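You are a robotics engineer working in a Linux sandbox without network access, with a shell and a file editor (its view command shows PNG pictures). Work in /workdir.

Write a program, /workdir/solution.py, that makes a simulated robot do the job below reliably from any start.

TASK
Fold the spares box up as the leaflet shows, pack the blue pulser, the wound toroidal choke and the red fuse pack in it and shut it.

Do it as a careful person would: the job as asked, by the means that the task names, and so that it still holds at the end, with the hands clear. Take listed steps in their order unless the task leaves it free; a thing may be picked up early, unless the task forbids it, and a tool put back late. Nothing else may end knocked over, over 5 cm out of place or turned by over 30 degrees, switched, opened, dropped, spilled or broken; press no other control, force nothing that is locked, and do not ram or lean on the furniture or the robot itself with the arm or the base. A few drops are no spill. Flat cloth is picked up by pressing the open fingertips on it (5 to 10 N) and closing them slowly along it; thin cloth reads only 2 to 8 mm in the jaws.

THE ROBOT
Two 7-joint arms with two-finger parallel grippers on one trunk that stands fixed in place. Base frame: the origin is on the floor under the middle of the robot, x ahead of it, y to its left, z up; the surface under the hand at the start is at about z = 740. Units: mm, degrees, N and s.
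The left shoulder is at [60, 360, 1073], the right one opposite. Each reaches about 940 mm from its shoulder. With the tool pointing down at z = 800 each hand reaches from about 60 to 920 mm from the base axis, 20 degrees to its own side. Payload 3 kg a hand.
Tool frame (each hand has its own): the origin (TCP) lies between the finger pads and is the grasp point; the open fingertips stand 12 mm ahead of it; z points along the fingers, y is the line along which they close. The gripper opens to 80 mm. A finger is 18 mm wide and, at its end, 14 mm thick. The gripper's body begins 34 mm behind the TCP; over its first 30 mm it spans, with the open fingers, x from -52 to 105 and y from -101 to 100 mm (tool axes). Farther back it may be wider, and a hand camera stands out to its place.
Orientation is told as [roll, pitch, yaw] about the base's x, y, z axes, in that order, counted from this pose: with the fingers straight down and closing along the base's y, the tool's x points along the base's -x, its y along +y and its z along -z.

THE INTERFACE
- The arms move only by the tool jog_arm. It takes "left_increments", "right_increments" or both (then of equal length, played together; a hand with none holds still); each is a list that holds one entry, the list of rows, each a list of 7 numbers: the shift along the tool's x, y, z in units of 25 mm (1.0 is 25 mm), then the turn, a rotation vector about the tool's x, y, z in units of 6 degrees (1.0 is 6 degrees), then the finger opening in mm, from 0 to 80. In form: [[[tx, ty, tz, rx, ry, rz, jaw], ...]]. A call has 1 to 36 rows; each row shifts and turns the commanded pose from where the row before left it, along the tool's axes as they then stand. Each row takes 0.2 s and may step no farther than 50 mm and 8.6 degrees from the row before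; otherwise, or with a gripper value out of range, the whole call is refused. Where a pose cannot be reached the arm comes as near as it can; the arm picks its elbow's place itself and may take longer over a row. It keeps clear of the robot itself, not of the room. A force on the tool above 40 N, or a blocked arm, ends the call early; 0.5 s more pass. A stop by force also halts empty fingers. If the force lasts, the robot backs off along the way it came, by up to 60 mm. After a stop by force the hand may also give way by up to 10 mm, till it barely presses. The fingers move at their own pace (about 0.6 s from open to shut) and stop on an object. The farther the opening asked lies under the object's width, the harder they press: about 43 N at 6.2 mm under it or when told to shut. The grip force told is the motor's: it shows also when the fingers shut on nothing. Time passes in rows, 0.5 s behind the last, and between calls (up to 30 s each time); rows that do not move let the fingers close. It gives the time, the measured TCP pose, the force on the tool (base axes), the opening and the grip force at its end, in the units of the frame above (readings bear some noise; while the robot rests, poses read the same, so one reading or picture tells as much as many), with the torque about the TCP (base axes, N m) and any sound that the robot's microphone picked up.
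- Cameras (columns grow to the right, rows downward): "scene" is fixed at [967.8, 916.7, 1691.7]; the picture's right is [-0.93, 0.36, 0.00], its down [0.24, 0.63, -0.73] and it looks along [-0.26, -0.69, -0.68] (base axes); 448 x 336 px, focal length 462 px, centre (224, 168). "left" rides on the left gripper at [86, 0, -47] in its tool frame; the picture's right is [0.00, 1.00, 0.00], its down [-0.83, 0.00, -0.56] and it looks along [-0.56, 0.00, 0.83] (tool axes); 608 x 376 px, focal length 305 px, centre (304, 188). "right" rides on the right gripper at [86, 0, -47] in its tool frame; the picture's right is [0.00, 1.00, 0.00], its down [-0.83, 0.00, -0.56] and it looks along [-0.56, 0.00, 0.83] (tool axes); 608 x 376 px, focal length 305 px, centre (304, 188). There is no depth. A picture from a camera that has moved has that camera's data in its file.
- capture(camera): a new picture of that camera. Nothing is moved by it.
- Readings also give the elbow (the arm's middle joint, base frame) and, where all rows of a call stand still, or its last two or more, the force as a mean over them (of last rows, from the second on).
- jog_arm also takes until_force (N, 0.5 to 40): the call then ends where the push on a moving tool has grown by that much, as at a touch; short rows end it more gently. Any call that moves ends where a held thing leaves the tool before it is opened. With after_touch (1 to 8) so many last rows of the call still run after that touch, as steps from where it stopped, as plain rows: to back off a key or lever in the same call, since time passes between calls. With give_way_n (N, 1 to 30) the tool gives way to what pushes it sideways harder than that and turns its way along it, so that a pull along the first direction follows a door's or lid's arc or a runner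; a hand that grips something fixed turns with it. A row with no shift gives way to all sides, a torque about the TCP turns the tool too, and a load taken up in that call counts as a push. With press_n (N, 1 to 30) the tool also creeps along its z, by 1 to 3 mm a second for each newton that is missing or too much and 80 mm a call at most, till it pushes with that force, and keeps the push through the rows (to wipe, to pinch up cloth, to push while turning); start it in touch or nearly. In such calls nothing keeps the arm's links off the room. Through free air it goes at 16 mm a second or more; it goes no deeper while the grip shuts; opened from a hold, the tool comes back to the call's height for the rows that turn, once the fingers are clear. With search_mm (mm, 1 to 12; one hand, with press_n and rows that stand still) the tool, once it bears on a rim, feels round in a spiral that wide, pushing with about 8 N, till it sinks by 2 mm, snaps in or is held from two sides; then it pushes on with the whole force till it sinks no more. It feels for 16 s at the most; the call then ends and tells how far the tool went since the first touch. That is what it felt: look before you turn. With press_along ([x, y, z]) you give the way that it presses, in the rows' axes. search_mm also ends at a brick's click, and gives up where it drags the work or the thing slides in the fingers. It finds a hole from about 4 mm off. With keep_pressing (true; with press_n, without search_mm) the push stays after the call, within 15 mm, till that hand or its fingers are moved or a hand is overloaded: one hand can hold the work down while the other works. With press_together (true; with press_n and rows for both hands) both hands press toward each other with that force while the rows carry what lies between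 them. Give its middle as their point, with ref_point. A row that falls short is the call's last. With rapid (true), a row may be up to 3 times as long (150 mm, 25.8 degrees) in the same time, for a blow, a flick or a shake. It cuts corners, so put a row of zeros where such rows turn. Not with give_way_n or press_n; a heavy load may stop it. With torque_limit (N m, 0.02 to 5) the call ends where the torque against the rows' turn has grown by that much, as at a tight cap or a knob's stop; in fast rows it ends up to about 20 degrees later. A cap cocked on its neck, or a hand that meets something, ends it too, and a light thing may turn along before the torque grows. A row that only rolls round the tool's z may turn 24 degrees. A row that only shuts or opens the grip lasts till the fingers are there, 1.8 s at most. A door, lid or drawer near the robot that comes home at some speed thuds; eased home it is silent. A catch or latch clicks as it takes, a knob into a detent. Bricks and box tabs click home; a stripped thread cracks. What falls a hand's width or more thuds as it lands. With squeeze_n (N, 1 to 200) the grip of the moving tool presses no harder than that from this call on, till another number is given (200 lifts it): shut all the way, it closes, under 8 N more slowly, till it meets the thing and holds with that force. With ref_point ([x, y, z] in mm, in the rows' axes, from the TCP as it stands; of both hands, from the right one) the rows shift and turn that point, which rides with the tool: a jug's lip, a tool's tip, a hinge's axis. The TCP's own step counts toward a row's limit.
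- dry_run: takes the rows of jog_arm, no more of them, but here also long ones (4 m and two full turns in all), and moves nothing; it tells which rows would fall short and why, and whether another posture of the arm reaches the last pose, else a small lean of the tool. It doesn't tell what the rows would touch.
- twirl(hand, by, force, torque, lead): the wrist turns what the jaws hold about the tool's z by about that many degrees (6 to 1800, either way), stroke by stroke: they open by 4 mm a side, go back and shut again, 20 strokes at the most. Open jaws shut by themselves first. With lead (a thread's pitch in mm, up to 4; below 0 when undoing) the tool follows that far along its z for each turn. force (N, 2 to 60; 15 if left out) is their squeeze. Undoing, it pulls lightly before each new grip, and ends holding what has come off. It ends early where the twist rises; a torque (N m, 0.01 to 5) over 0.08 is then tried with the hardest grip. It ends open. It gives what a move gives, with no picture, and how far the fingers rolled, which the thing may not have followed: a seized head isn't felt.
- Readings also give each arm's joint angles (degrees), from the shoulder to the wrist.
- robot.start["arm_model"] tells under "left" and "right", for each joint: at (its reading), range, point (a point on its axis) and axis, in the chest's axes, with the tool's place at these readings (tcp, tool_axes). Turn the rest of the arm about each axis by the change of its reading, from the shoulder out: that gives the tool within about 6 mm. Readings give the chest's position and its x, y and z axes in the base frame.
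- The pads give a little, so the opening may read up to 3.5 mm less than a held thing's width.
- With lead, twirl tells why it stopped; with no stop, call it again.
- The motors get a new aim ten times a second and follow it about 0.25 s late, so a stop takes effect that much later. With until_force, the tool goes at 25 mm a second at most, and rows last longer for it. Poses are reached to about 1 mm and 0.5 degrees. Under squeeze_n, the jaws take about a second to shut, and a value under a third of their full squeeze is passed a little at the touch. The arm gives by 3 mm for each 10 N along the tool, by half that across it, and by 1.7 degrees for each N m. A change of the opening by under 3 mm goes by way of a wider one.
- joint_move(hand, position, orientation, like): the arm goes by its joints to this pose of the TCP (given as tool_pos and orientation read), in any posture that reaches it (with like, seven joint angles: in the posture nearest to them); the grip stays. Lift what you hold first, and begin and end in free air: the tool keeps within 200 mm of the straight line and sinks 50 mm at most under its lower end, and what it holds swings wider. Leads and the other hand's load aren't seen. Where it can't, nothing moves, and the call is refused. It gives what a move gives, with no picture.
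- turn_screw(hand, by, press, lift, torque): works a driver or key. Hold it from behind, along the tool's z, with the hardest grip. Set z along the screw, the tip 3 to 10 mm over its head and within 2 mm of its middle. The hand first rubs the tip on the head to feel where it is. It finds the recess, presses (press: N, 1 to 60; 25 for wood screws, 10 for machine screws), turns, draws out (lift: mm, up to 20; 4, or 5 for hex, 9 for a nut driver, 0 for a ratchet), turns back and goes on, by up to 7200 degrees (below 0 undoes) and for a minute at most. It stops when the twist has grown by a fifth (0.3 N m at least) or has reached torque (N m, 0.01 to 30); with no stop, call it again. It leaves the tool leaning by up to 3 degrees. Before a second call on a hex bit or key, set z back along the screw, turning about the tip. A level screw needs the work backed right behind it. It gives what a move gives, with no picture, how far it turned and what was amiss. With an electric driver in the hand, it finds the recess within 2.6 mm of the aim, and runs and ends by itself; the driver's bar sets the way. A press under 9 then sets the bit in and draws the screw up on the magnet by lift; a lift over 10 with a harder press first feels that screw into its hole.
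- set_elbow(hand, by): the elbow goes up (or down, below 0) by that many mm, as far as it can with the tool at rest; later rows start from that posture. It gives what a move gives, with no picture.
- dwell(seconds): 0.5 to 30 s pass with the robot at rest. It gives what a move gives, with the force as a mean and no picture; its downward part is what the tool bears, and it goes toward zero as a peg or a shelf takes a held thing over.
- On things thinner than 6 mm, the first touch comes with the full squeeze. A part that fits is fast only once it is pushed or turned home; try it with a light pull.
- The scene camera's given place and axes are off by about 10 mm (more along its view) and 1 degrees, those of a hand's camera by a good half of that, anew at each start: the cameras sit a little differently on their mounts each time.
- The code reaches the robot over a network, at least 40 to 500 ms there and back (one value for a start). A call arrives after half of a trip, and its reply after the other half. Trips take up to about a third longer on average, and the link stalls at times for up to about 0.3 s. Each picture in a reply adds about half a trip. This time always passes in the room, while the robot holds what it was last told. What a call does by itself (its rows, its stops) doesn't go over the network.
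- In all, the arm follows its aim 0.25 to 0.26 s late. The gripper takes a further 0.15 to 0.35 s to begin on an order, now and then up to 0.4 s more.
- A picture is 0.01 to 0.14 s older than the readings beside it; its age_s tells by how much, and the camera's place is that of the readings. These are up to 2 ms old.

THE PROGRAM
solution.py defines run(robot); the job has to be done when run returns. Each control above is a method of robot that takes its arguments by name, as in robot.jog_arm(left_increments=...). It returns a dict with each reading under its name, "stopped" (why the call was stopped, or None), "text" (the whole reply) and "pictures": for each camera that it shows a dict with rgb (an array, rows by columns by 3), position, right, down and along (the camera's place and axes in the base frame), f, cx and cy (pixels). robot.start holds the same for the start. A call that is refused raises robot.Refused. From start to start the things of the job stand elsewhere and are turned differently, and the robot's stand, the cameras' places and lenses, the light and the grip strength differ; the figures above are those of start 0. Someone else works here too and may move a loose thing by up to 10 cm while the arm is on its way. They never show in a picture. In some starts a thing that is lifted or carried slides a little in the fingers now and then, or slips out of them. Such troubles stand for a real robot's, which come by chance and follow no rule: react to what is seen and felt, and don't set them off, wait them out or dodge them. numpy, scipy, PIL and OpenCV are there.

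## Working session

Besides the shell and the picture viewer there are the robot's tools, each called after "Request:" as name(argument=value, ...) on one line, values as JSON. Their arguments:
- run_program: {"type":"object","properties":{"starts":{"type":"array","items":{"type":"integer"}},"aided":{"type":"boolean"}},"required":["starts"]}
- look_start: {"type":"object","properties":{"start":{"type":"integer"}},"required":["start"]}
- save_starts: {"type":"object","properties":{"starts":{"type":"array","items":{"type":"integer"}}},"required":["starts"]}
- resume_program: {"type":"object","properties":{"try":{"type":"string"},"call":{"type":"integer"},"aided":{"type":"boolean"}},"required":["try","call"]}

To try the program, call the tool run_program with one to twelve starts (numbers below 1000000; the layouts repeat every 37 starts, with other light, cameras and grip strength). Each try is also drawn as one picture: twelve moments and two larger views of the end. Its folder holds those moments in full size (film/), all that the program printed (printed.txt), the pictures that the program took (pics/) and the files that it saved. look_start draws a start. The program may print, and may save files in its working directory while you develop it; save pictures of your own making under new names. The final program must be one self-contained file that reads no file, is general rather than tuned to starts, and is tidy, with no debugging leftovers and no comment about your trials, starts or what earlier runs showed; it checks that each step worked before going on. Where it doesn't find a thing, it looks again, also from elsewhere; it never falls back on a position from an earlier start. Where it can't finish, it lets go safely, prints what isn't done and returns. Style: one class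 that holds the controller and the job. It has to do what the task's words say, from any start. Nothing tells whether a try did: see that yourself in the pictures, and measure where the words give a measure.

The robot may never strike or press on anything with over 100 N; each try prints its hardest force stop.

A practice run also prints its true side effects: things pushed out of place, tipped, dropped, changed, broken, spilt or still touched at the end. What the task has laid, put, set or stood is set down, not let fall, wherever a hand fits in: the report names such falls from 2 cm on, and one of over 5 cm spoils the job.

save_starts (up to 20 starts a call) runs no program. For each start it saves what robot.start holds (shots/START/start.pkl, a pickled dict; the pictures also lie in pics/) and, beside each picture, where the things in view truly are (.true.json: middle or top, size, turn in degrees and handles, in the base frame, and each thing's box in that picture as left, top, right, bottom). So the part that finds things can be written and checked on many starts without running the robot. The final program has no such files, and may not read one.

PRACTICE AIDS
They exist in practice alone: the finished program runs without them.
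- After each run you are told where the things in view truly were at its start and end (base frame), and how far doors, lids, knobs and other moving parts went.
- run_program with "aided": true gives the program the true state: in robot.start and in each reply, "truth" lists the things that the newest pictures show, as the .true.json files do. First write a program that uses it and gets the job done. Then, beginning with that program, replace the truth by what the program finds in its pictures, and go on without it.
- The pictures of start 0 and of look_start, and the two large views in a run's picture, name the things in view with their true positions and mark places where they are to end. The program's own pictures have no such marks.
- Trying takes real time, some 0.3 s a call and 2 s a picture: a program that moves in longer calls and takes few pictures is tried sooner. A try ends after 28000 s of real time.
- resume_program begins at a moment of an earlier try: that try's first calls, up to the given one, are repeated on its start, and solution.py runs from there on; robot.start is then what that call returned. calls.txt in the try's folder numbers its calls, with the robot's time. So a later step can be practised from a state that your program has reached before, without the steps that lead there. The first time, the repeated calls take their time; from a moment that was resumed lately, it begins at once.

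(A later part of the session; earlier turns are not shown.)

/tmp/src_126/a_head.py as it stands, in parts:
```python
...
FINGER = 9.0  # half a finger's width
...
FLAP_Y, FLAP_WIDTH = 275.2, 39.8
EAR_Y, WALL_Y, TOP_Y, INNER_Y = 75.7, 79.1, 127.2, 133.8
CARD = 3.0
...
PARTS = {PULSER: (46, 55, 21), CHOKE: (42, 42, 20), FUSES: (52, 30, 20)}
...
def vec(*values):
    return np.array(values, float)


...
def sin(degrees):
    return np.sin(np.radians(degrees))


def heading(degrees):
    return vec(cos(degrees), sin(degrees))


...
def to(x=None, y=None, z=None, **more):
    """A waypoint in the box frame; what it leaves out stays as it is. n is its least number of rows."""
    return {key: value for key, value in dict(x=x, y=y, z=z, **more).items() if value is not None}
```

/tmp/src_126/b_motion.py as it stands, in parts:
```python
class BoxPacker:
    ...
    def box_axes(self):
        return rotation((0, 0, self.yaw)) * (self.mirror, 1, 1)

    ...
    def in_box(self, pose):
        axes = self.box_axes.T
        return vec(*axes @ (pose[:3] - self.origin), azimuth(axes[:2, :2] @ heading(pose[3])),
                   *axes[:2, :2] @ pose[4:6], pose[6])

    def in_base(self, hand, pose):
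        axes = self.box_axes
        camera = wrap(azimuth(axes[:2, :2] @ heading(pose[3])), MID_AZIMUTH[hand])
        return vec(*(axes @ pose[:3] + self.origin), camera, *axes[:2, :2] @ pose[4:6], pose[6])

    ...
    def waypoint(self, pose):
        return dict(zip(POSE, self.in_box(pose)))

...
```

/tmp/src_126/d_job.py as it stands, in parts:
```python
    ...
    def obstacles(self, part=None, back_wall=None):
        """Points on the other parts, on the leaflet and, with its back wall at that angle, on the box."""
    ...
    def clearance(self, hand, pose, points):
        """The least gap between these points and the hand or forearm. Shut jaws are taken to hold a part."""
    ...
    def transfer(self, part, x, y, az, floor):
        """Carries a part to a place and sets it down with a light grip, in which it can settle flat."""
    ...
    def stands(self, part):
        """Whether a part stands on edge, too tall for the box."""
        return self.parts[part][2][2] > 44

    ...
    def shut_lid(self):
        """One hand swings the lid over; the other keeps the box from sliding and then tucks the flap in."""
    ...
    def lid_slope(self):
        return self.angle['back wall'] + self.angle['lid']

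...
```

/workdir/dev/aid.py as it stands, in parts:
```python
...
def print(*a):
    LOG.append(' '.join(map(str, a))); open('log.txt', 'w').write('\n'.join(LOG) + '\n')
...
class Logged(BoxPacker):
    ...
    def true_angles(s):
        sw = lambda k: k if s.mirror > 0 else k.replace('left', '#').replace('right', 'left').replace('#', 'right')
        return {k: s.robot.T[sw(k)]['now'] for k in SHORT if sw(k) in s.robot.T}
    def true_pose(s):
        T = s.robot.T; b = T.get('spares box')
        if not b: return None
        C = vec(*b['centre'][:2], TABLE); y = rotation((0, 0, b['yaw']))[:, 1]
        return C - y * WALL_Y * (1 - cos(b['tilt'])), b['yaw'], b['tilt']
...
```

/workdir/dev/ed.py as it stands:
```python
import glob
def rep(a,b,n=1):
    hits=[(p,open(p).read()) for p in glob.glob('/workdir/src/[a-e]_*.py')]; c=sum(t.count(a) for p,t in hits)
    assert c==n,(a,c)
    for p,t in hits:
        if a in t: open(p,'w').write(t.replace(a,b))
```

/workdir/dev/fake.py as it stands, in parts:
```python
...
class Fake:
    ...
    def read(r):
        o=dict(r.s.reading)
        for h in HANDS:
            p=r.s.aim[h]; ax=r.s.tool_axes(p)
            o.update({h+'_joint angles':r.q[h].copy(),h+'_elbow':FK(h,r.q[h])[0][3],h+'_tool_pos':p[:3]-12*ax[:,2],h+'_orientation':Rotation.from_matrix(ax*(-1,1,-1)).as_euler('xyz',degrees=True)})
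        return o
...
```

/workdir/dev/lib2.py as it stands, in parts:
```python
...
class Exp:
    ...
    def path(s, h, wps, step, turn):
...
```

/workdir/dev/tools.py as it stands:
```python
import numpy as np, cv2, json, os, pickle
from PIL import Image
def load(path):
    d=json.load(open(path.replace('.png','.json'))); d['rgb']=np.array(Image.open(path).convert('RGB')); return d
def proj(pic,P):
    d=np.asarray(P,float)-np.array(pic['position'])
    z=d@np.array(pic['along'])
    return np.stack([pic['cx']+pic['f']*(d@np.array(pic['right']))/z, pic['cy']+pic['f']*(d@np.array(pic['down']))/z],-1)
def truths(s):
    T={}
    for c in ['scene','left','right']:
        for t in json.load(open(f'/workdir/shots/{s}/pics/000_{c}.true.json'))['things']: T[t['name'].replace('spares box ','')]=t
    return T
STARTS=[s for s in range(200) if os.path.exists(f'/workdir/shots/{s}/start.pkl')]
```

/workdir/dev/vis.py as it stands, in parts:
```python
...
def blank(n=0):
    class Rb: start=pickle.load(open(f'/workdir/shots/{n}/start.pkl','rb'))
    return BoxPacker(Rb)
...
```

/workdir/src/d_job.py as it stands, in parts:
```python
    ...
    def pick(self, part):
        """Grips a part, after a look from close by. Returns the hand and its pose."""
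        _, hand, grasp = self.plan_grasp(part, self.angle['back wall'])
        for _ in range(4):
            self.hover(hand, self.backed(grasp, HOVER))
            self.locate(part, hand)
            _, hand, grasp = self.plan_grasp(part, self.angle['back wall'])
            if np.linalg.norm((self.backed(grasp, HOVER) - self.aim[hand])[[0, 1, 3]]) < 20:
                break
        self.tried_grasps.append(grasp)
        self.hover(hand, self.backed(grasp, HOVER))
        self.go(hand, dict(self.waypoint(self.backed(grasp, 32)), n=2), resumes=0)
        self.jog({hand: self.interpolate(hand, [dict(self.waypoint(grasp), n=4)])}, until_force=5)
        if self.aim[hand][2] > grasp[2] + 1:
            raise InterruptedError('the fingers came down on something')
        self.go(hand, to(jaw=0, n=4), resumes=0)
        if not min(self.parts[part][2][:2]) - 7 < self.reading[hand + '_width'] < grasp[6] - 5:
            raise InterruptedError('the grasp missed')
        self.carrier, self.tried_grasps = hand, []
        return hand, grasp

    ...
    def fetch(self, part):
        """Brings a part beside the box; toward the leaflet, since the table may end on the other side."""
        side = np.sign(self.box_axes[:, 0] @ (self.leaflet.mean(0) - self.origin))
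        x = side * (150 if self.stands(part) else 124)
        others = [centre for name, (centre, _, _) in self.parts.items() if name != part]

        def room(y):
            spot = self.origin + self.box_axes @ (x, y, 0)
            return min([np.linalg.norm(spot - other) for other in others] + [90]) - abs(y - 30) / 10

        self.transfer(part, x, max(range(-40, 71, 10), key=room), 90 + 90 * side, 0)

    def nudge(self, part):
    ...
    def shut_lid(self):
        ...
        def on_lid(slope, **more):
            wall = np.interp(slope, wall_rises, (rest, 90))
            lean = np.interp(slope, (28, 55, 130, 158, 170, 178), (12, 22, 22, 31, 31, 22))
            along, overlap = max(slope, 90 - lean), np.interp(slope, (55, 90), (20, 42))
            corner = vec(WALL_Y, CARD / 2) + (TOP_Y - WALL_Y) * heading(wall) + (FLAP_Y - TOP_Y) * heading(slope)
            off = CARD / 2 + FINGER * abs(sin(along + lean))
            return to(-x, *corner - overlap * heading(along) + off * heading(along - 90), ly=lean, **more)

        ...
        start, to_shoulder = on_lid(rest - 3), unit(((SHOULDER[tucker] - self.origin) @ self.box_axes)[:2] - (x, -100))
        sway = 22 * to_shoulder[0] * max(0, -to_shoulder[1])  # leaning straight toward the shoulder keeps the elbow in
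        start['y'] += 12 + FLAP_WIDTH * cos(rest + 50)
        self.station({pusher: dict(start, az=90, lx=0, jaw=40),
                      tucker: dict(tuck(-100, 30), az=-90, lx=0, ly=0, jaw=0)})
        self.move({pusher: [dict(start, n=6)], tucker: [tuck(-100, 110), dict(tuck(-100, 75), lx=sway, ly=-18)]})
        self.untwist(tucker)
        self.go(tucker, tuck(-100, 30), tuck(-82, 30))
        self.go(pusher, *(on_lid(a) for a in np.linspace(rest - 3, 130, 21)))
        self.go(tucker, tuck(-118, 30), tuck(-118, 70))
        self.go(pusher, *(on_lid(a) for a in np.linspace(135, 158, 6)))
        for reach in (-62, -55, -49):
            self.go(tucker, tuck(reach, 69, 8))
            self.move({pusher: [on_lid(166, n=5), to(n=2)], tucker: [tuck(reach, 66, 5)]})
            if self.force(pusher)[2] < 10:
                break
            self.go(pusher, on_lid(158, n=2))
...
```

```bash
cd /workdir && ls runs/130*/pics runs/130*/film; python3 - <<'P'
from PIL import Image
import glob
a=Image.open('/workdir/runs/126_start293/pics/326_scene.png').convert('RGB').crop((180,20,280,120)).resize((500,500),Image.LANCZOS)
fs=sorted(glob.glob('/workdir/runs/130*/pics/*.png'))
b=Image.open(fs[0]).convert('RGB').crop((150,70,290,210)).resize((500,500),Image.LANCZOS)
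c=Image.open(fs[1]).convert('RGB')
S=Image.new('RGB',(1610,500)); S.paste(a,(0,0)); S.paste(b,(500,0)); S.paste(c,(1000,0)); S.save('/workdir/pics/a.png')
print(Image.open(sorted(glob.glob('/workdir/runs/130*/film/*.png'))[3]).size)
P
```

```text
runs/130_start293/film:
00_596s.png
01_596s.png
02_611s.png
03_611s.png
04_611s.png
05_611s.png
06_611s.png
07_611s.png
08_611s.png
09_611s.png
10_616s.png
11_616s.png

runs/130_start293/pics:
335_scene.json
335_scene.png
336_left.json
336_left.png
337_scene.json
337_scene.png
(640, 400)
```

View /workdir/pics/a.png

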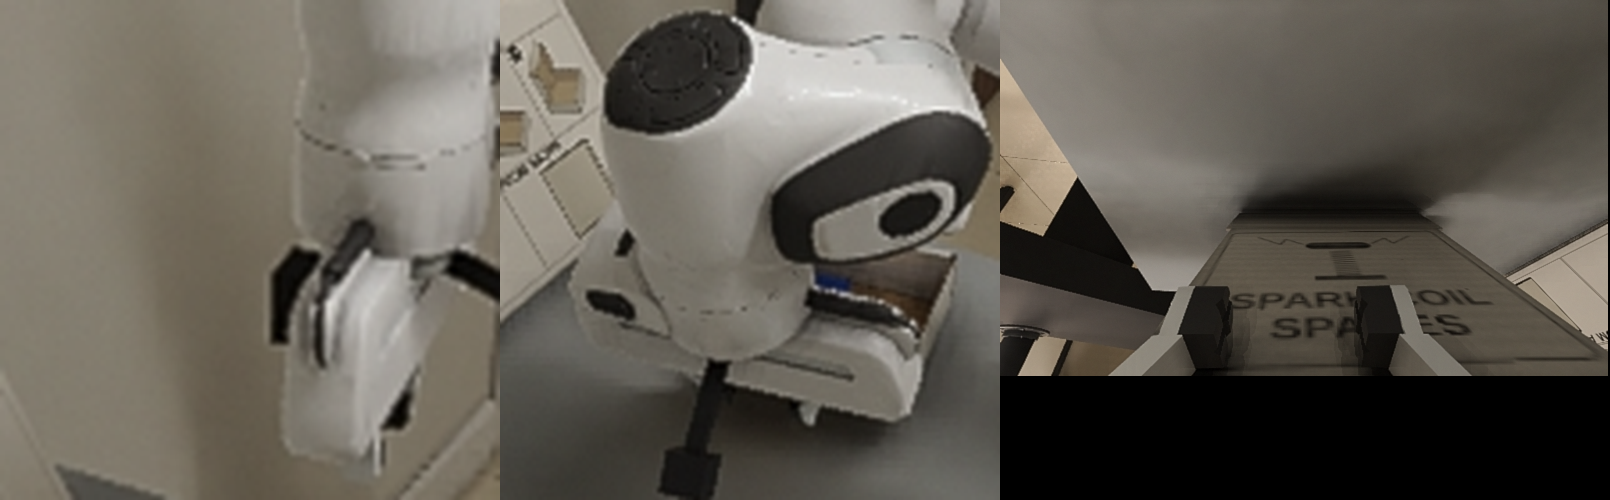

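```bash
cd /workdir && cat > /tmp/st.txt <<'P'
og = s.go; om = s.move; s.dump = lambda: None
        s.station = lambda *a: None; s.untwist = lambda *a: None; s.move = lambda *a, **k: None
        def go(h, *w, **o):
            if len(w) == 21:
                s.move = om; st = s.waypoint(s.aim[h])
                for dz in (0, -6, 6, 12):
                    print('dz', dz)
                    og(h, dict(st, z=st['z'] + dz, y=st['y'] + 10, n=4))
                    for dy in (15, 10, 5, 0, -5):
                        og(h, dict(w[0], y=w[0]['y'] + dy, z=w[0]['z'] + dz)); a = s.true_angles(); print('   ', a['back wall'], a['lid'], a['flap'])
                    og(h, to(y=st['y'] + 10, n=4))
                raise RuntimeError('end')
        s.go = go; s.shut_lid()
P
dev/mk "$(cat /tmp/st.txt)" Logged 126_start293 287
```

```text
(no output)
```

Request:
resume_program(try="126_start293", call=287, aided=true)

```text
start 293: the program ran to its end; ended at 637 s after 28 calls; force stops 0; side effects: none; picture: runs/131_start293/film.png
truly, at the start (base frame, mm): spares box middle [578.0, 49.0, 741.0], turned -32.0 degrees; blue pulser middle [728.0, -38.0, 750.0], turned -127.0 degrees; spares box inside top [578.0, 51.0, 743.0], turned -32.0 degrees; wound toroidal choke middle [803.0, 18.0, 750.0], turned 108.0 degrees; red fuse pack middle [538.0, -208.0, 750.0], turned -62.0 degrees; spares box left back ear middle [544.0, 192.0, 741.0], turned to 0.0 degrees (shut 90.0, open 0.0); spares box left lid wing middle [607.0, 273.0, 741.0], turned to 0.0 degrees (shut 90.0, open 0.0); spares box back wall middle [633.0, 136.0, 741.0], turned to -0.0 degrees (shut 90.0, open 0.0); spares box lid middle [686.0, 219.0, 741.0], turned to 0.0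 degrees (shut 90.0, open 0.0); spares box left side middle [488.0, 106.0, 741.0], turned to 0.0 degrees (shut 90.0, open 0.0); spares box lid flap middle [736.0, 298.0, 741.0], turned to 0.0 degrees (shut 90.0, open 0.0); spares box right back ear middle [722.0, 79.0, 741.0], turned to 0.0 degrees (shut 90.0, open 0.0); spares box right lid wing middle [768.0, 171.0, 741.0], turned to 0.0 degrees (shut 90.0, open 0.0); leaflet middle [841.0, -227.0, 873.0], turned -135.0 degrees; spares box left front ear middle [432.0, 17.0, 741.0], turned to -0.0 degrees (shut 90.0, open 0.0); spares box right side middle [667.0, -7.0, 741.0], turned to 0.0 degrees (shut 90.0, open 0.0)
truly, at the end (base frame, mm): spares box middle [536.0, -49.0, 741.0], turned -35.0 degrees; blue pulser middle [539.0, -79.0, 753.0], turned 144.0 degrees; spares box inside top [537.0, -48.0, 743.0], turned -35.0 degrees; wound toroidal choke middle [584.0, -29.0, 753.0], turned 145.0 degrees; red fuse pack middle [516.0, -23.0, 753.0], turned 145.0 degrees; spares box front wall middle [490.0, -114.0, 766.0], turned to 89.4 degrees (shut 90.0, open 0.0); spares box wall top middle [492.0, -111.0, 790.0], turned to 83.7 degrees (shut 90.0, open 0.0); spares box inner wall middle [494.0, -108.0, 767.0], turned to 95.4 degrees (shut 90.0, open 0.0); spares box lid flap middle [680.0, 155.0, 854.0], turned to 66.0 degrees (shut 90.0, open 0.0); spares box right side middle [602.0, -96.0, 766.0], turned to 90.1 degrees (shut 90.0, open 0.0); spares box lid middle [643.0, 103.0, 800.0], turned to -0.4 degrees (shut 90.0, open 0.0); spares box left lid wing middle [579.0, 141.0, 817.0], turned to 98.6 degrees (shut 90.0, open 0.0); spares box left side middle [469.0, -2.0, 766.0], turned to 89.0 degrees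 (shut 90.0, open 0.0); spares box right lid wing middle [700.0, 56.0, 817.0], turned to 98.6 degrees (shut 90.0, open 0.0); spares box left back ear middle [535.0, 45.0, 766.0], turned to 88.9 degrees (shut 90.0, open 0.0); spares box back wall middle [593.0, 33.0, 753.0], turned to 28.7 degrees (shut 90.0, open 0.0)
truly, parts that move: spares box left back ear turns from 90 (shut) to 0 (open) degrees: 0 at the start, 0 to 88.9 on the way, 88.9 at the end; spares box left lid wing turns from 90 (shut) to 0 (open) degrees: 0 at the start, 0 to 98.6 on the way, 98.6 at the end; spares box back wall turns from 90 (shut) to 0 (open) degrees: -0 at the start, -0 to 29.6 on the way, 28.7 at the end; spares box lid turns from 90 (shut) to 0 (open) degrees: 0 at the start, -0.9 to 0.5 on the way, -0.4 at the end; spares box left side turns from 90 (shut) to 0 (open) degrees: 0 at the start, 0 to 89.1 on the way, 89 at the end; spares box lid flap turns from 90 (shut) to 0 (open) degrees: 0 at the start, 0 to 74.9 on the way, 66 at the end; spares box right back ear turns from 90 (shut) to 0 (open) degrees: 0 at the start, 0 to 88.9 on the way, 88.9 at the end; spares box right lid wing turns from 90 (shut) to 0 (open) degrees: 0 at the start, 0 to 98.6 on the way, 98.6 at the end
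```

```bash
cd /workdir && dev/G 131 283 330 | head -52 | sed 's/shut_lid t[0-9]*//; s/w40.*//' | tr '\n' ' ' | sed 's/#/\n/g'
```

```text
288  A[-26.4 288.4 66.5] F[0 0 0]  
289  A[-25.4 274.3 67.1] F[0 0 0]   26.8 -0.4 66.6 
290  A[-25.2 269.1 67.8] F[0 -1 0]   26.8 -0.4 66.6 
291  A[-25.5 264.2 68.5] F[-1 0 0]   26.8 -0.4 66.6 
292  A[-25. 260.3 68.9] F[0 1 1]   26.8 -0.2 67.5 
293  A[-25.7 255.2 69.6] F[1 1 1]   29.6 0.5 68.6 
294  A[-26.2 289.2 68.1] F[1 -1 0]  dz -6 
295  A[-25.7 288.9 61.7] F[-1 0 -1]  
296  A[-27.1 274.8 60.8] F[1 -1 0]   29.6 -0.7 65.2 
297  A[-26.2 269.2 60.6] F[0 0 0]   29.6 -0.7 65.2 
298  A[-25.9 264.3 62.] F[0 0 1]   29.6 -0.6 69.8 
299  A[-25.2 259.9 62.3] F[1 2 1]   29.6 -0.3 70.7 
300  A[-25.6 255.2 62.1] F[0 4 2]   29.0 0.2 74.9 
301  A[-26.7 289.1 61.] F[-1 -1 0]  dz 6 
302  A[-25.3 289.6 74.4] F[0 0 0]  
303  A[-24.9 275.5 74.] F[-1 1 0]   29.0 -0.9 62.8 
304  A[-26.5 269.5 73.3] F[0 0 0]   29.0 -0.9 62.8 
305  A[-26.4 264.9 74.8] F[0 2 1]   29.0 -0.9 65.1 
306  A[-26.4 261. 74.3] F[0 3 2]   29.0 -0.5 65.9 
307  A[-26.5 258.9 75.5] F[0 7 3]   29.0 -0.5 66.0 
308  A[-26.7 289.4 74.9] F[-1 0 0]  dz 12 
309  A[-24.9 288.9 80.1] F[0 0 1]  
310  A[-25.9 274.3 79.4] F[-1 0 -1]   29.0 -0.5 66.0 
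311  A[-25.3 269.5 79.5] F[1 0 1]   29.0 -0.5 66.0 
312  A[-25.4 265.1 79.9] F[-1 1 -1]   29.0 -0.5 66.0 
313  A[-26.5 259.1 80.9] F[0 0 0]   29.0 -0.4 66.0 
314  A[-26.3 256.5 81.] F[-2 5 2]   29.0 -0.4 66.0 
315  A[-26.3 289.4 81.3] F[0 0 0]  Traceback (most recent call last): 
```

```bash
cd /workdir && cat > /tmp/st.txt <<'P'
s.dump = lambda: None; h = s.lid_hand; rest = 30.3
        def on_lid(slope, l0, ov, dy=0, dz=0, **more):
            wall = np.interp(slope, (rest, 98), (rest, 90))
            lean = np.interp(slope, (28, 55, 130), (l0, 22, 22))
            along, overlap = max(slope, 90 - lean), np.interp(slope, (55, 90), (ov, 42))
            corner = vec(WALL_Y + dy, CARD / 2 + dz) + (TOP_Y - WALL_Y) * heading(wall) + (FLAP_Y - TOP_Y) * heading(slope)
            off = CARD / 2 + FINGER * abs(sin(along + lean))
            return to(-26, *corner - overlap * heading(along) + off * heading(along - 90), ly=lean, **more)
        rest = s.lid_slope()
        for l0, ov, n in ((12, 20, 1), (12, 20, 5), (22, 20, 1)):
            for dy, dz in ((0, 0), (0, -3), (0, 3), (-2, 0), (2, 0), (-2, -3), (0, -6), (-4, -2)):
                st = on_lid(rest - 3, l0, ov, dy + 21, dz)
                s.go(h, dict(st, n=3))
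                s.go(h, on_lid(rest - 3, l0, ov, dy, dz, n=n), *(on_lid(a, l0, ov, dy, dz) for a in np.linspace(rest - 3, 130, 21)[1:5]))
                a = s.true_angles(); print('RES', l0, ov, n, dy, dz, a['back wall'], a['lid'], a['flap'])
                s.go(h, *(on_lid(a, l0, ov, dy + 2, dz) for a in np.linspace(rest - 3, 130, 21)[3::-1]), dict(st, y=st['y'] + 15, n=3))
                s.origin, s.yaw, _ = s.true_pose(); a = s.true_angles(); print('REST', a['back wall'], a['flap'])
                s.origin = s.origin - 3 * s.box_axes[:, 1]
P
dev/mk "$(cat /tmp/st.txt)" Logged 126_start293 287
```

```text
(no output)
```

Request:
resume_program(try="126_start293", call=287, aided=true)

```text
start 293: the program ran to its end; ended at 732 s after 72 calls; force stops 0; side effects: kitbox front is still touched; picture: runs/132_start293/film.png
truly, at the start (base frame, mm): spares box middle [578.0, 49.0, 741.0], turned -32.0 degrees; blue pulser middle [728.0, -38.0, 750.0], turned -127.0 degrees; spares box inside top [578.0, 51.0, 743.0], turned -32.0 degrees; wound toroidal choke middle [803.0, 18.0, 750.0], turned 108.0 degrees; red fuse pack middle [538.0, -208.0, 750.0], turned -62.0 degrees; spares box left back ear middle [544.0, 192.0, 741.0], turned to 0.0 degrees (shut 90.0, open 0.0); spares box left lid wing middle [607.0, 273.0, 741.0], turned to 0.0 degrees (shut 90.0, open 0.0); spares box back wall middle [633.0, 136.0, 741.0], turned to -0.0 degrees (shut 90.0, open 0.0); spares box lid middle [686.0, 219.0, 741.0], turned to 0.0 degrees (shut 90.0, open 0.0); spares box left side middle [488.0, 106.0, 741.0], turned to 0.0 degrees (shut 90.0, open 0.0); spares box lid flap middle [736.0, 298.0, 741.0], turned to 0.0 degrees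 (shut 90.0, open 0.0); spares box right back ear middle [722.0, 79.0, 741.0], turned to 0.0 degrees (shut 90.0, open 0.0); spares box right lid wing middle [768.0, 171.0, 741.0], turned to 0.0 degrees (shut 90.0, open 0.0); leaflet middle [841.0, -227.0, 873.0], turned -135.0 degrees; spares box left front ear middle [432.0, 17.0, 741.0], turned to -0.0 degrees (shut 90.0, open 0.0); spares box right side middle [667.0, -7.0, 741.0], turned to 0.0 degrees (shut 90.0, open 0.0)
truly, at the end (base frame, mm): spares box middle [535.0, -49.0, 741.0], turned -35.0 degrees; blue pulser middle [539.0, -78.0, 753.0], turned 144.0 degrees; spares box inside top [536.0, -47.0, 743.0], turned -35.0 degrees; wound toroidal choke middle [583.0, -29.0, 753.0], turned 144.0 degrees; red fuse pack middle [515.0, -22.0, 753.0], turned 146.0 degrees; spares box front wall middle [489.0, -114.0, 766.0], turned to 89.5 degrees (shut 90.0, open 0.0); spares box wall top middle [491.0, -111.0, 790.0], turned to 82.6 degrees (shut 90.0, open 0.0); spares box inner wall middle [493.0, -108.0, 767.0], turned to 96.4 degrees (shut 90.0, open 0.0); spares box lid flap middle [683.0, 163.0, 847.0], turned to 53.4 degrees (shut 90.0, open 0.0); spares box right side middle [601.0, -96.0, 766.0], turned to 90.0 degrees (shut 90.0, open 0.0); spares box lid middle [643.0, 105.0, 796.0], turned to -0.5 degrees (shut 90.0, open 0.0); spares box left lid wing middle [580.0, 144.0, 813.0], turned to 98.5 degrees (shut 90.0, open 0.0); spares box left side middle [468.0, -2.0, 766.0], turned to 89.0 degrees (shut 90.0, open 0.0); spares box right lid wing middle [701.0, 58.0, 813.0], turned to 98.5 degrees (shut 90.0, open 0.0); spares box left back ear middle [534.0, 45.0, 766.0], turned to 88.7 degrees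 (shut 90.0, open 0.0); spares box back wall middle [593.0, 34.0, 752.0], turned to 26.7 degrees (shut 90.0, open 0.0)
truly, parts that move: spares box left back ear turns from 90 (shut) to 0 (open) degrees: 0 at the start, 0 to 88.9 on the way, 88.7 at the end; spares box left lid wing turns from 90 (shut) to 0 (open) degrees: 0 at the start, 0 to 98.6 on the way, 98.5 at the end; spares box back wall turns from 90 (shut) to 0 (open) degrees: -0 at the start, -0 to 47.3 on the way, 26.7 at the end; spares box lid turns from 90 (shut) to 0 (open) degrees: 0 at the start, -0.9 to 2.4 on the way, -0.5 at the end; spares box left side turns from 90 (shut) to 0 (open) degrees: 0 at the start, 0 to 89.1 on the way, 89 at the end; spares box lid flap turns from 90 (shut) to 0 (open) degrees: 0 at the start, 0 to 66.7 on the way, 53.4 at the end; spares box right back ear turns from 90 (shut) to 0 (open) degrees: 0 at the start, 0 to 88.9 on the way, 88.6 at the end; spares box right lid wing turns from 90 (shut) to 0 (open) degrees: 0 at the start, 0 to 98.6 on the way, 98.5 at the end
```

```bash
cd /workdir && grep -v '^#' runs/132*/log.txt | paste - -
```

```text
RES 12 20 1 0 0 46.1 1.6 50.4	REST 46.1 56.9
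RES 12 20 1 0 -3 44.7 1.7 51.3	REST 44.7 57.2
RES 12 20 1 0 3 45.8 2.4 59.2	REST 45.8 59.9
RES 12 20 1 -2 0 46.5 1.9 49.4	REST 46.5 58.7
RES 12 20 1 2 0 44.5 2.2 66.0	REST 44.5 65.0
RES 12 20 1 -2 -3 45.4 1.9 50.0	REST 45.4 58.8
RES 12 20 1 0 -6 44.9 1.6 50.8	REST 44.9 57.4
RES 12 20 1 -4 -2 47.3 2.0 48.1	REST 47.3 59.0
RES 12 20 5 0 0 44.7 2.4 61.9	REST 44.7 61.8
RES 12 20 5 0 -3 45.6 1.8 50.7	REST 45.6 56.5
RES 12 20 5 0 3 45.6 2.4 66.6	REST 45.6 65.8
RES 12 20 5 -2 0 45.0 2.4 65.1	REST 45.0 64.3
RES 12 20 5 2 0 45.0 1.9 65.4	REST 45.0 65.4
RES 12 20 5 -2 -3 45.6 1.6 50.0	REST 45.6 58.5
RES 12 20 5 0 -6 44.4 1.4 52.0	REST 44.4 58.0
RES 12 20 5 -4 -2 46.4 1.7 49.5	REST 46.4 59.9
RES 22 20 1 0 0 46.4 2.2 59.9	REST 46.4 59.9
RES 22 20 1 0 -3 44.1 2.1 66.6	REST 44.1 66.6
RES 22 20 1 0 3 44.1 2.1 66.5	REST 44.1 66.5
RES 22 20 1 -2 0 45.3 2.3 66.7	REST 45.3 66.4
RES 22 20 1 2 0 45.3 2.0 66.4	REST 45.3 66.4
RES 22 20 1 -2 -3 45.1 2.4 66.7	REST 45.1 65.3
RES 22 20 1 0 -6 44.0 1.6 50.6	REST 44.0 64.5
RES 22 20 1 -4 -2 46.5 1.6 46.6	REST 46.5 53.4
```

```bash
cd /workdir && cat > /tmp/st.txt <<'P'
s.dump = lambda: None; h = s.lid_hand; rest = 30.3
        def on_lid(slope, l0, ov, dy=0, dz=0, **more):
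            wall = np.interp(slope, (rest, 98), (rest, 90))
            lean = np.interp(slope, (28, 55, 130), (l0, 22, 22))
            along, overlap = max(slope, 90 - lean), np.interp(slope, (30, 48, 60, 95), (20, ov, ov, 42))
            corner = vec(WALL_Y + dy, CARD / 2 + dz) + (TOP_Y - WALL_Y) * heading(wall) + (FLAP_Y - TOP_Y) * heading(slope)
            off = CARD / 2 + FINGER * abs(sin(along + lean))
            return to(-26, *corner - overlap * heading(along) + off * heading(along - 90), ly=lean, **more)
        rest = s.lid_slope()
        for l0, ov, n in ((12, 8, 3), (12, 12, 3), (12, 16, 3)):
            for dy, dz in ((0, 0), (0, -3), (-2, -3), (0, -6), (-4, -2), (4, 3), (7, 5)):
                st = on_lid(rest - 3, l0, ov, dy + 21, dz)
                s.go(h, dict(st, n=3))
                s.go(h, on_lid(rest - 3, l0, ov, dy, dz, n=n), *(on_lid(a, l0, ov, dy, dz) for a in np.linspace(rest - 3, 130, 21)[1:7]))
                a = s.true_angles(); print('RES', l0, ov, n, dy, dz, a['back wall'], a['lid'], a['flap'])
                if a['back wall'] < 45: s.go(h, to(z=200), to(y=300), dict(st, y=300, n=3))
                else: s.go(h, *(on_lid(a, l0, ov, dy + 2, dz) for a in np.linspace(rest - 3, 130, 21)[5::-1]), dict(st, y=st['y'] + 15, n=3))
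                s.origin, s.yaw, _ = s.true_pose(); a = s.true_angles(); print('REST', a['back wall'], a['flap'])
                s.origin = s.origin - 3 * s.box_axes[:, 1]
P
dev/mk "$(cat /tmp/st.txt)" Logged 126_start293 287
```

```text
(no output)
```

Request:
resume_program(try="126_start293", call=287, aided=true)

```text
start 293: the program ran to its end; ended at 736 s after 63 calls; force stops 0; side effects: none; picture: runs/133_start293/film.png
truly, at the start (base frame, mm): spares box middle [578.0, 49.0, 741.0], turned -32.0 degrees; blue pulser middle [728.0, -38.0, 750.0], turned -127.0 degrees; spares box inside top [578.0, 51.0, 743.0], turned -32.0 degrees; wound toroidal choke middle [803.0, 18.0, 750.0], turned 108.0 degrees; red fuse pack middle [538.0, -208.0, 750.0], turned -62.0 degrees; spares box left back ear middle [544.0, 192.0, 741.0], turned to 0.0 degrees (shut 90.0, open 0.0); spares box left lid wing middle [607.0, 273.0, 741.0], turned to 0.0 degrees (shut 90.0, open 0.0); spares box back wall middle [633.0, 136.0, 741.0], turned to -0.0 degrees (shut 90.0, open 0.0); spares box lid middle [686.0, 219.0, 741.0], turned to 0.0 degrees (shut 90.0, open 0.0); spares box left side middle [488.0, 106.0, 741.0], turned to 0.0 degrees (shut 90.0, open 0.0); spares box lid flap middle [736.0, 298.0, 741.0], turned to 0.0 degrees (shut 90.0, open 0.0); spares box right back ear middle [722.0, 79.0, 741.0], turned to 0.0 degrees (shut 90.0, open 0.0); spares box right lid wing middle [768.0, 171.0, 741.0], turned to 0.0 degrees (shut 90.0, open 0.0); leaflet middle [841.0, -227.0, 873.0], turned -135.0 degrees; spares box left front ear middle [432.0, 17.0, 741.0], turned to -0.0 degrees (shut 90.0, open 0.0); spares box right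 side middle [667.0, -7.0, 741.0], turned to 0.0 degrees (shut 90.0, open 0.0)
truly, at the end (base frame, mm): spares box middle [534.0, -48.0, 741.0], turned -35.0 degrees; blue pulser middle [539.0, -77.0, 753.0], turned 144.0 degrees; spares box inside top [535.0, -47.0, 743.0], turned -35.0 degrees; wound toroidal choke middle [583.0, -28.0, 753.0], turned 145.0 degrees; red fuse pack middle [514.0, -22.0, 753.0], turned 146.0 degrees; spares box front wall middle [488.0, -113.0, 766.0], turned to 89.5 degrees (shut 90.0, open 0.0); spares box wall top middle [490.0, -111.0, 790.0], turned to 81.5 degrees (shut 90.0, open 0.0); spares box inner wall middle [492.0, -107.0, 767.0], turned to 97.5 degrees (shut 90.0, open 0.0); spares box lid flap middle [677.0, 158.0, 854.0], turned to 63.3 degrees (shut 90.0, open 0.0); spares box right side middle [601.0, -95.0, 766.0], turned to 90.0 degrees (shut 90.0, open 0.0); spares box lid middle [640.0, 105.0, 799.0], turned to -0.1 degrees (shut 90.0, open 0.0); spares box left lid wing middle [576.0, 143.0, 817.0], turned to 98.5 degrees (shut 90.0, open 0.0); spares box left side middle [466.0, -1.0, 766.0], turned to 89.0 degrees (shut 90.0, open 0.0); spares box right lid wing middle [698.0, 58.0, 817.0], turned to 98.5 degrees (shut 90.0, open 0.0); spares box left back ear middle [532.0, 46.0, 766.0], turned to 88.7 degrees (shut 90.0, open 0.0); spares box back wall middle [591.0, 34.0, 753.0], turned to 28.3 degrees (shut 90.0, open 0.0)
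truly, parts that move: spares box left back ear turns from 90 (shut) to 0 (open) degrees: 0 at the start, 0 to 88.9 on the way, 88.7 at the end; spares box left lid wing turns from 90 (shut) to 0 (open) degrees: 0 at the start, 0 to 98.6 on the way, 98.5 at the end; spares box back wall turns from 90 (shut) to 0 (open) degrees: -0 at the start, -0 to 55 on the way, 28.3 at the end; spares box lid turns from 90 (shut) to 0 (open) degrees: 0 at the start, -1 to 4 on the way, -0.1 at the end; spares box left side turns from 90 (shut) to 0 (open) degrees: 0 at the start, 0 to 89.1 on the way, 89 at the end; spares box lid flap turns from 90 (shut) to 0 (open) degrees: 0 at the start, 0 to 66.6 on the way, 63.3 at the end; spares box right back ear turns from 90 (shut) to 0 (open) degrees: 0 at the start, 0 to 88.9 on the way, 88.6 at the end; spares box right lid wing turns from 90 (shut) to 0 (open) degrees: 0 at the start, 0 to 98.6 on the way, 98.5 at the end
```

```bash
cd /workdir && grep -v '^#' runs/133*/log.txt | paste - -
```

```text
RES 12 8 3 0 0 26.8 4.0 66.6	REST 26.8 66.5
RES 12 8 3 0 -3 26.8 3.8 66.1	REST 26.8 66.2
RES 12 8 3 -2 -3 26.8 3.8 66.6	REST 26.8 66.5
RES 12 8 3 0 -6 53.2 3.8 62.6	REST 53.2 62.4
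RES 12 8 3 -4 -2 55.0 4.0 56.8	REST 55.0 60.7
RES 12 8 3 4 3 55.0 3.7 66.2	REST 55.0 65.2
RES 12 8 3 7 5 55.0 3.6 65.2	REST 55.0 65.2
RES 12 12 3 0 0 54.3 3.9 65.0	REST 54.3 64.3
RES 12 12 3 0 -3 53.7 3.5 60.1	REST 53.7 60.8
RES 12 12 3 -2 -3 54.3 3.9 65.8	REST 54.3 64.1
RES 12 12 3 0 -6 52.9 3.7 66.6	REST 52.9 62.6
RES 12 12 3 -4 -2 54.3 3.8 66.6	REST 54.3 64.5
RES 12 12 3 4 3 54.3 3.6 64.9	REST 54.3 64.9
RES 12 12 3 7 5 54.3 3.6 64.9	REST 54.3 64.9
RES 12 16 3 0 0 53.3 3.7 66.6	REST 53.3 64.9
RES 12 16 3 0 -3 53.4 3.7 66.6	REST 53.4 64.3
RES 12 16 3 -2 -3 53.3 3.7 52.4	REST 53.3 59.0
RES 12 16 3 0 -6 52.3 3.5 66.6	REST 52.3 63.3
RES 12 16 3 -4 -2 53.6 3.9 59.4	REST 53.6 61.5
RES 12 16 3 4 3 53.6 3.4 63.4	REST 53.6 63.3
RES 12 16 3 7 5 53.6 3.5 63.3	REST 53.6 63.3
```

```bash
cd /workdir && python3 - <<'P'
exec(open('/workdir/dev/ed.py').read())
rep("""            along, overlap = max(slope, 90 - lean), np.interp(slope, (55, 90), (20, 42))
""","""            along = max(slope, 90 - lean)
            overlap = np.interp(slope, (30, 48, 60, 95), (20, 11, 11, 42))  # the dip draws the flap clear of the palm
""")
rep("""        self.go(pusher, *(on_lid(a) for a in np.linspace(rest - 3, 130, 21)))""","""        self.go(pusher, on_lid(rest - 3, n=3), *(on_lid(a) for a in np.linspace(rest + 2, 130, 20)))""")
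P
dev/G 126_start289 186 290 150 | grep -v 'travel\|joint_move\|rise\|least0.86'
```

```text
#186 fit // q0.65 err[0.2 0. 0.2] 
#188 station t449 A[-61.6 125.4 259.3] F[0 0 1] w80 B[61.6 -116.4 215.8] F[-1 1 0] w80 |
#190 fit q0.76 err[-0.1 -0.1 0.3] 
#202 part choke True [-1.2 1.5 4.] least0.6
#204 pick t472 B[171.8 192.7 36.1] F[0 0 0] w62 | 
#205 pick t474 B[171.1 192.4 3.9] F[0 0 -1] w62 | 
#206 pick t476 B[170.7 192.3 3.5] F[-1 0 0] w41 | 
#218 transfer t492 B[124.5 -40.5 4.6] F[0 0 -1] w41 | 
#219 transfer t494 B[125.2 -42.2 75.9] F[1 0 0] w51 | 
#220 part choke True [-1.6 2.3 -12.] least0.6
#223 fit q0.84 err[-1.3 -0.8 0.5] 
#225 station t506 A[-46.5 285.1 131.9] F[0 -1 1] w60 B[83.1 -52.5 131.7] F[0 -1 -1] w40 | box=[0 1]-0t0
#226 raise_lid t509 A[-47.5 276. 21.2] F[2 -2 3] w2 B[82.7 -51.5 34.] F[2 -3 17] w2 | box=[1 1]1t0 RS=90 FL=90
#227 raise_lid t517 A[-48.1 50.3 214.4] F[1 1 -2] w2 | box=[0 1]1t0 RB=90 BW=90 LID=7 FL=22
#228 raise_lid t525 A[-47.9 231.3 127.2] F[-1 3 2] w3 | box=[1 1]1t0 RB=88 BW=34 LID=0 FL=92
#229 raise_lid t529 A[-47. 245.1 198.7] F[1 0 0] w60 | BW=30 FL=67
#230 raise_lid t531 B[82.9 -52. 33.9] F[0 0 0] w40 | box=[1 0]1t0
#234 fit q0.85 err[-1. 0.8 -0.5] 
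#247 part pulser True [-3.9 1.5 -0.6] least0.6
#249 pick t556 B[120.6 30.4 49.6] F[0 0 3] w66 | box=[0 1]0t0 // stopped in row 2 (right hand): t
packing the blue pulser: a hand was stopped
#250 let_go t559 A[-406.5 98.3 297.7] F[1 0 -1] w70 | 
#251 let_go t560 B[120.8 30.4 49.9] F[0 0 0] w70 | box=[-1 1]0t0
#255 fit q0.86 err[-1.6 0.3 -0.2] 
#263 part pulser True [-1.6 0.7 0.2] least0.6
#265 pick t575 B[122.4 31.8 35.7] F[0 -1 0] w76 | 
#266 pick t577 B[122.9 31.5 6.1] F[0 1 0] w75 | // stopped in row 4 (right hand): the force on the tool changed by as much as was asked; the commanded
packing the blue pulser: the fingers came down on something
#267 let_go t579 A[-404.3 101. 297.7] F[0 0 0] w70 | 
#268 let_go t580 B[122.9 31.4 6.1] F[0 0 1] w76 | 
#272 fit q0.85 err[-0.9 0.2 -0.2] 
#280 part pulser True [1.2 1.3 -1.6] least0.6
#282 pick t595 B[122.3 34.5 49.4] F[1 -2 4] w66 | box=[-1 0]0t0 // stopped in row 2 (right hand): t
packing the blue pulser: a hand was stopped
#283 let_go t597 A[-404.6 100.1 297.7] F[0 0 0] w70 | 
#284 let_go t598 B[122.3 34.6 49.6] F[0 -1 0] w70 | box=[-3 1]0t0 BW=28
#288 fit q0.85 err[-0.8 -0. 0.] 
```

```bash
cd /workdir && dev/G 126_start289 160 186 150 | grep -v 'travel\|joint_move\|rise\|least0.86'; dev/G 126_start289 290 380 130 | grep -v 'travel\|joint_move\|rise\|least0.86\|let_go'; python3 - <<'P'
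import pickle,numpy as np,sys
sys.path.insert(0,'/workdir/dev')
from vis import *
R=[pickle.loads(r) for r in pickle.load(open('/workdir/runs/126_start289/records.pkl','rb'))]
for n in (249,266,282,344,358,373):
    r=[r for r in R if r['n']<=n][-1]; s=blank(); s.__dict__.update(r['state'])
    print(n,s.in_box(r['meas']['right']).round(), [( (s.box_axes.T@(vec(*r['T'][p]['centre'])-s.origin)).round(), round(r['T'][p]['yaw']-s.yaw)) for p in PARTS], s.in_box(s.tried_grasps[-1]).round())
print(((s.leaflet-s.origin)@s.box_axes).round(), s.origin, s.yaw)
P
```

```text
#160 fold_panel t400 B[132.7 199. 42.7] F[0 0 0] w0 | RW=98
#163 fit q0.84 err[-0.9 0.9 0.4] 
#174 part pulser True [-0.4 0.4 -0.2] least0.6
#176 pick t424 A[7.2 419.6 38.5] F[0 0 1] w75 | 
#177 pick t426 A[7.7 431.8 5.3] F[-1 1 0] w75 | 
#178 pick t428 A[7.8 431.8 5.5] F[0 0 0] w55 | 
#181 transfer t437 A[124. 32. 4.5] F[1 -2 4] w55 | 
#182 transfer t440 A[123.3 30.8 73.9] F[0 0 0] w65 | 
#183 part pulser True [-0.2 1.7 0.3] least0.6
#186 fit // q0.65 err[0.2 0. 0.2] 
#295 part pulser True [-0.7 0.5 1.2] least0.6
#307 part pulser True [-0.7 3. -0.2] least0.6
#319 part pulser True [-1. 0.1 1.1] least0.6
#331 part pulser True [-1.7 3.1 -0.1] least0.6
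#343 pick t667 B[123.9 31.8 35.3] F[0 1 1] w80 | 
#344 pick t669 B[123.7 31.9 6.1] F[1 -1 2] w80 | // stopped in row 4 (right hand): the force on the tool changed by as much as was
packing the blue pulser: the fingers came down on something
#350 fit q0.85 err[-0.4 -0.4 0.1] 
#355 part pulser True [-2. 0.3 -0.4] least0.6
#357 pick t683 B[123.9 31. 35.5] F[1 1 0] w80 | 
#358 pick t686 B[124.4 30. 6.2] F[0 0 0] w80 | // stopped in row 4 (right hand): the force on the tool changed by as much as was a
packing the blue pulser: the fingers came down on something
#364 fit q0.83 err[-0.8 -0.9 0.2] 
#371 part pulser True [-5.5 0.1 -1.6] least0.6
#373 pick t702 B[124. 26.2 49.3] F[1 -1 4] w80 | RS=92 // stopped in row 2 (right hand): t
packing the blue pulser: a hand was stopped
#379 fit q0.83 err[-1.1 0.2 0.1] 
Stopped, since packing the blue pulser did not work. Not done: packing the parts, shutting the box.
249 [121.  30.  50. -91.   0.   0.  66.] [(array([122.,  33.,  10.]), -181), (array([123., -40.,  10.]), -450), (array([255.,  67.,  10.]), -283)] [120.  30.   4. -91.   0.   0.  66.]
266 [123.  32.   6.  -1.  -0.   0.  75.] [(array([124.,  33.,  10.]), -181), (array([124., -40.,  10.]), -450), (array([257.,  66.,  10.]), -283)] [123.  32.   4.  -1.   0.   0.  75.]
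282 [122.  35.  49.  88.   0.  -0.  66.] [(array([124.,  32.,  10.]), -181), (array([124., -41.,  10.]), -450), (array([256.,  66.,  10.]), -283)] [123.  34.   4.  88.   0.   0.  66.]
344 [124.  32.   6.  14.  -0.   0.  80.] [(array([127.,  32.,  10.]), -181), (array([126., -40.,  10.]), -450), (array([259.,  65.,  10.]), -283)] [123.  31.   4.  14.   0.   0.  80.]
358 [124.  30.   6. -16.   0.   0.  80.] [(array([126.,  32.,  10.]), -181), (array([125., -41.,  10.]), -450), (array([259.,  64.,  10.]), -283)] [125.  30.   4. -16.   0.   0.  80.]
373 [124.  26.  49. -78.   0.  -0.  80.] [(array([126.,  32.,  10.]), -181), (array([125., -41.,  10.]), -450), (array([259.,  64.,  10.]), -283)] [124.  27.   4. -78.   0.   0.  79.]
[[ 48. 586.   0.]
 [235. 200.   0.]
 [358. 259. 270.]
 [171. 645. 270.]] [439.2  17.1 740. ] 284.23266791712666
```

```bash
cd /workdir && python3 - <<'P'
exec(open('/workdir/dev/ed.py').read())
rep("if self.aim[hand][2] > grasp[2] + 1:","if self.aim[hand][2] > grasp[2] + 4:")
rep("""        x = side * (150 if self.stands(part) else 124)
        others = [centre for name, (centre, _, _) in self.parts.items() if name != part]

        def room(y):
            spot = self.origin + self.box_axes @ (x, y, 0)
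            return min([np.linalg.norm(spot - other) for other in others] + [90]) - abs(y - 30) / 10

        self.transfer(part, x, max(range(-40, 71, 10), key=room), 90 + 90 * side, 0)
""","""        best, az, obstacles = vec(side * (150 if self.stands(part) else 127), 30), 90 + 90 * side, self.obstacles(part)

        def room(spot):
            pose = self.in_base('right', vec(*spot, 4, az, 0, 0, 0))
            return min(25, self.clearance('right', pose, obstacles)) - np.linalg.norm(spot - best) / 10

        spots = [best + (side * out, along) for out in range(0, 81, 20) for along in range(-110, 41, 10)]
        self.transfer(part, *max(spots, key=room), az, 0)
""")
P
dev/G 126_start281 108 150 175 | grep -v 'least0.86'
```

```text
#108 rise t265 A[-30.2 108.7 130.1] F[0 0 -1] w50 B[-0.8 -161.4 129.9] F[0 1 -1] w12 | box=[3 0]1t0
#110 fit q0.84 err[-0.3 0.4 -0.7] 
#111 station t274 A[-30.5 114.6 130.8] F[0 -1 0] w50 B[8.2 -135. 130.7] F[0 1 0] w61 | box=[0 0]1t0
#112 hold_and_reach t276 B[8.2 -133.9 69.8] F[0 0 0] w61 A[-31.3 113.8 71.4] F[0 1 -1] w50 | 
#113 hold_and_reach t278 B[8.9 -136.1 22.8] F[-1 0 0] w61 A[-29.4 112.8 5.9] F[-6 -5 20] w50 | 
#114 raise_front t286 B[10. -116.5 109.6] F[0 0 0] w69 | box=[0 5]1t0 FW=41 IW=50
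#115 rise t287 A[-29.2 110.7 130.5] F[0 -1 0] w50 B[8.7 -115.2 130.5] F[0 0 0] w69 | box=[1 3]1t0
#117 fit q0.85 err[-0. 0.2 -0.5] 
#118 station t293 A[-0.2 76. 131.8] F[0 0 0] w80 B[6.3 -165.4 128.8] F[1 1 0] w21 | box=[0 0]0t0
#119 joint_move right [22. -5. 24. 163. -33. 7. -38.]
#120 hold_and_reach t296 B[6.7 -161.1 69.7] F[0 1 0] w21 A[1.9 77. 68.3] F[0 -1 0] w80 |
#121 joint_move right [90. 13. -29. 161. 31. -6. -85.]
#122 hold_and_reach t302 B[7.1 -161.7 54.] F[0 0 0] w21 A[1.6 79. 50.9] F[-1 -1 12] w78 | LB=87 RB=86
#123 roll_front t304 A[1.7 77. 45.5] F[-3 1 9] w60 | LS=89 RS=91 RF=87 LB=90 RB=90
#124 roll_front t310 B[7.7 -60.6 14.8] F[-1 4 0] w36 | box=[0 2]0t0 LF=89 RF=90 LB=95 RB=97 FW=87 WT=5 IW=131
#125 roll_front t312 B[7.6 -68.2 13.8] F[0 4 3] w35 | box=[0 -5]0t0 LB=86 RB=86
#126 roll_front t314 B[6.9 -73.5 11.3] F[-1 2 0] w27 | box=[0 -8]0t0 LS=91 LB=82 RB=81 FW=90 IW=142
#127 roll_front t316 B[6.6 -73.9 9.7] F[0 -3 0] w22 | box=[-1 -4]-1t0 LB=86 RB=85 WT=23 IW=136
#128 roll_front t320 A[-18.8 115.5 78.8] F[0 -1 -1] w61 | box=[-1 -1]0t5 LB=89 RB=88 WT=33 IW=132
#129 roll_front t322 B[6.5 -71.9 9.3] F[2 -3 13] w16 | box=[-2 1]0t1 WT=39 IW=130
#130 roll_front t325 B[5. -64.2 8.5] F[-1 -2 7] w20 | box=[-3 6]0t0 LS=89 WT=54 IW=111 // stopped in row 11 (right hand): 
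#131 roll_front t328 B[5.4 -65.1 5.8] F[-1 0 36] w21 A[-20.3 114.8 78.1] F[0 1 0] w61 | box=[-3 6]0t2 WT=81 IW=86 BW=-2
#132 roll_front t330 B[6.9 -72.3 6.1] F[0 5 13] w19 | box=[-1 0]0t3 WT=78 IW=91
#133 roll_front t331 B[7. -72.9 6.1] F[0 4 16] w19 | box=[0 -1]0t3
#134 roll_front t333 B[7.7 -68.4 7.1] F[0 -3 8] w24 | box=[1 1]0t0 WT=69 IW=93 BW=0 // stopped in row 10 (right hand): 
#135 roll_front t335 B[8.2 -66.9 6.8] F[1 -3 9] w24 A[-20.1 115.2 79.1] F[0 -1 0] w61 | box=[1 2]-1t0 FW=88 WT=72 IW=90 // stopped in row 6 (right hand): t
#136 roll_front t337 B[8. -65.8 6.6] F[2 -1 9] w25 A[-19.4 115.6 79.7] F[0 1 1] w61 | box=[2 3]-1t0 WT=75 IW=86 // stopped in row 6 (right hand): t
locking the inner wall: a hand was stopped
#137 let_go t339 A[-19.1 115.2 80.] F[0 0 0] w70 | box=[1 4]-1t1 IW=89
#138 let_go t342 B[7.6 -65. 7.3] F[1 -1 7] w69 | box=[1 4]-1t0 FW=90 WT=66 IW=79
#139 rise t344 A[-19.2 116.6 129.5] F[0 0 1] w70 B[7.5 -67.8 127.5] F[0 0 0] w69 | box=[1 5]-1t0 RS=88 LF=86 RF=86 FW=52 WT=44 IW=75
#141 fit q0.83 err[0.8 -0.5 0.] 
#142 station t349 A[-0.5 78. 129.6] F[0 0 -1] w80 B[7.9 -163.7 128.2] F[0 0 0] w20 | box=[-1 0]-0t0
#143 joint_move right [25. -3. 20. 162. -36. 7. -35.]
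#144 hold_and_reach t353 B[8.3 -163.8 67.1] F[0 1 1] w20 A[1.5 76.6 70.1] F[0 0 0] w80 | 
#145 joint_move right [86. 14. -26. 160. 30. -7. -84.]
#146 hold_and_reach t359 B[7.4 -164.5 51.3] F[0 0 1] w20 A[1.7 77.8 48.1] F[-2 -1 7] w79 | LB=87 RB=86
#147 bear_on t361 A[1.7 78.3 47.8] F[-2 0 10] w79 | 
#148 roll_front t363 A[2.4 75.1 45.2] F[0 1 8] w60 | box=[-2 0]-0t0 RS=92 RF=89 LB=91 RB=92
#149 roll_front t368 B[8.9 -63. 24.7] F[0 -3 27] w42 | box=[-2 2]-0t0 LF=89 LB=96 RB=98 FW=75 WT=6 IW=116
#150 roll_front t370 B[8.5 -64. 23.6] F[0 13 26] w41 | box=[-2 1]-0t0 LB=94 RB=96 WT=8 IW=114
```

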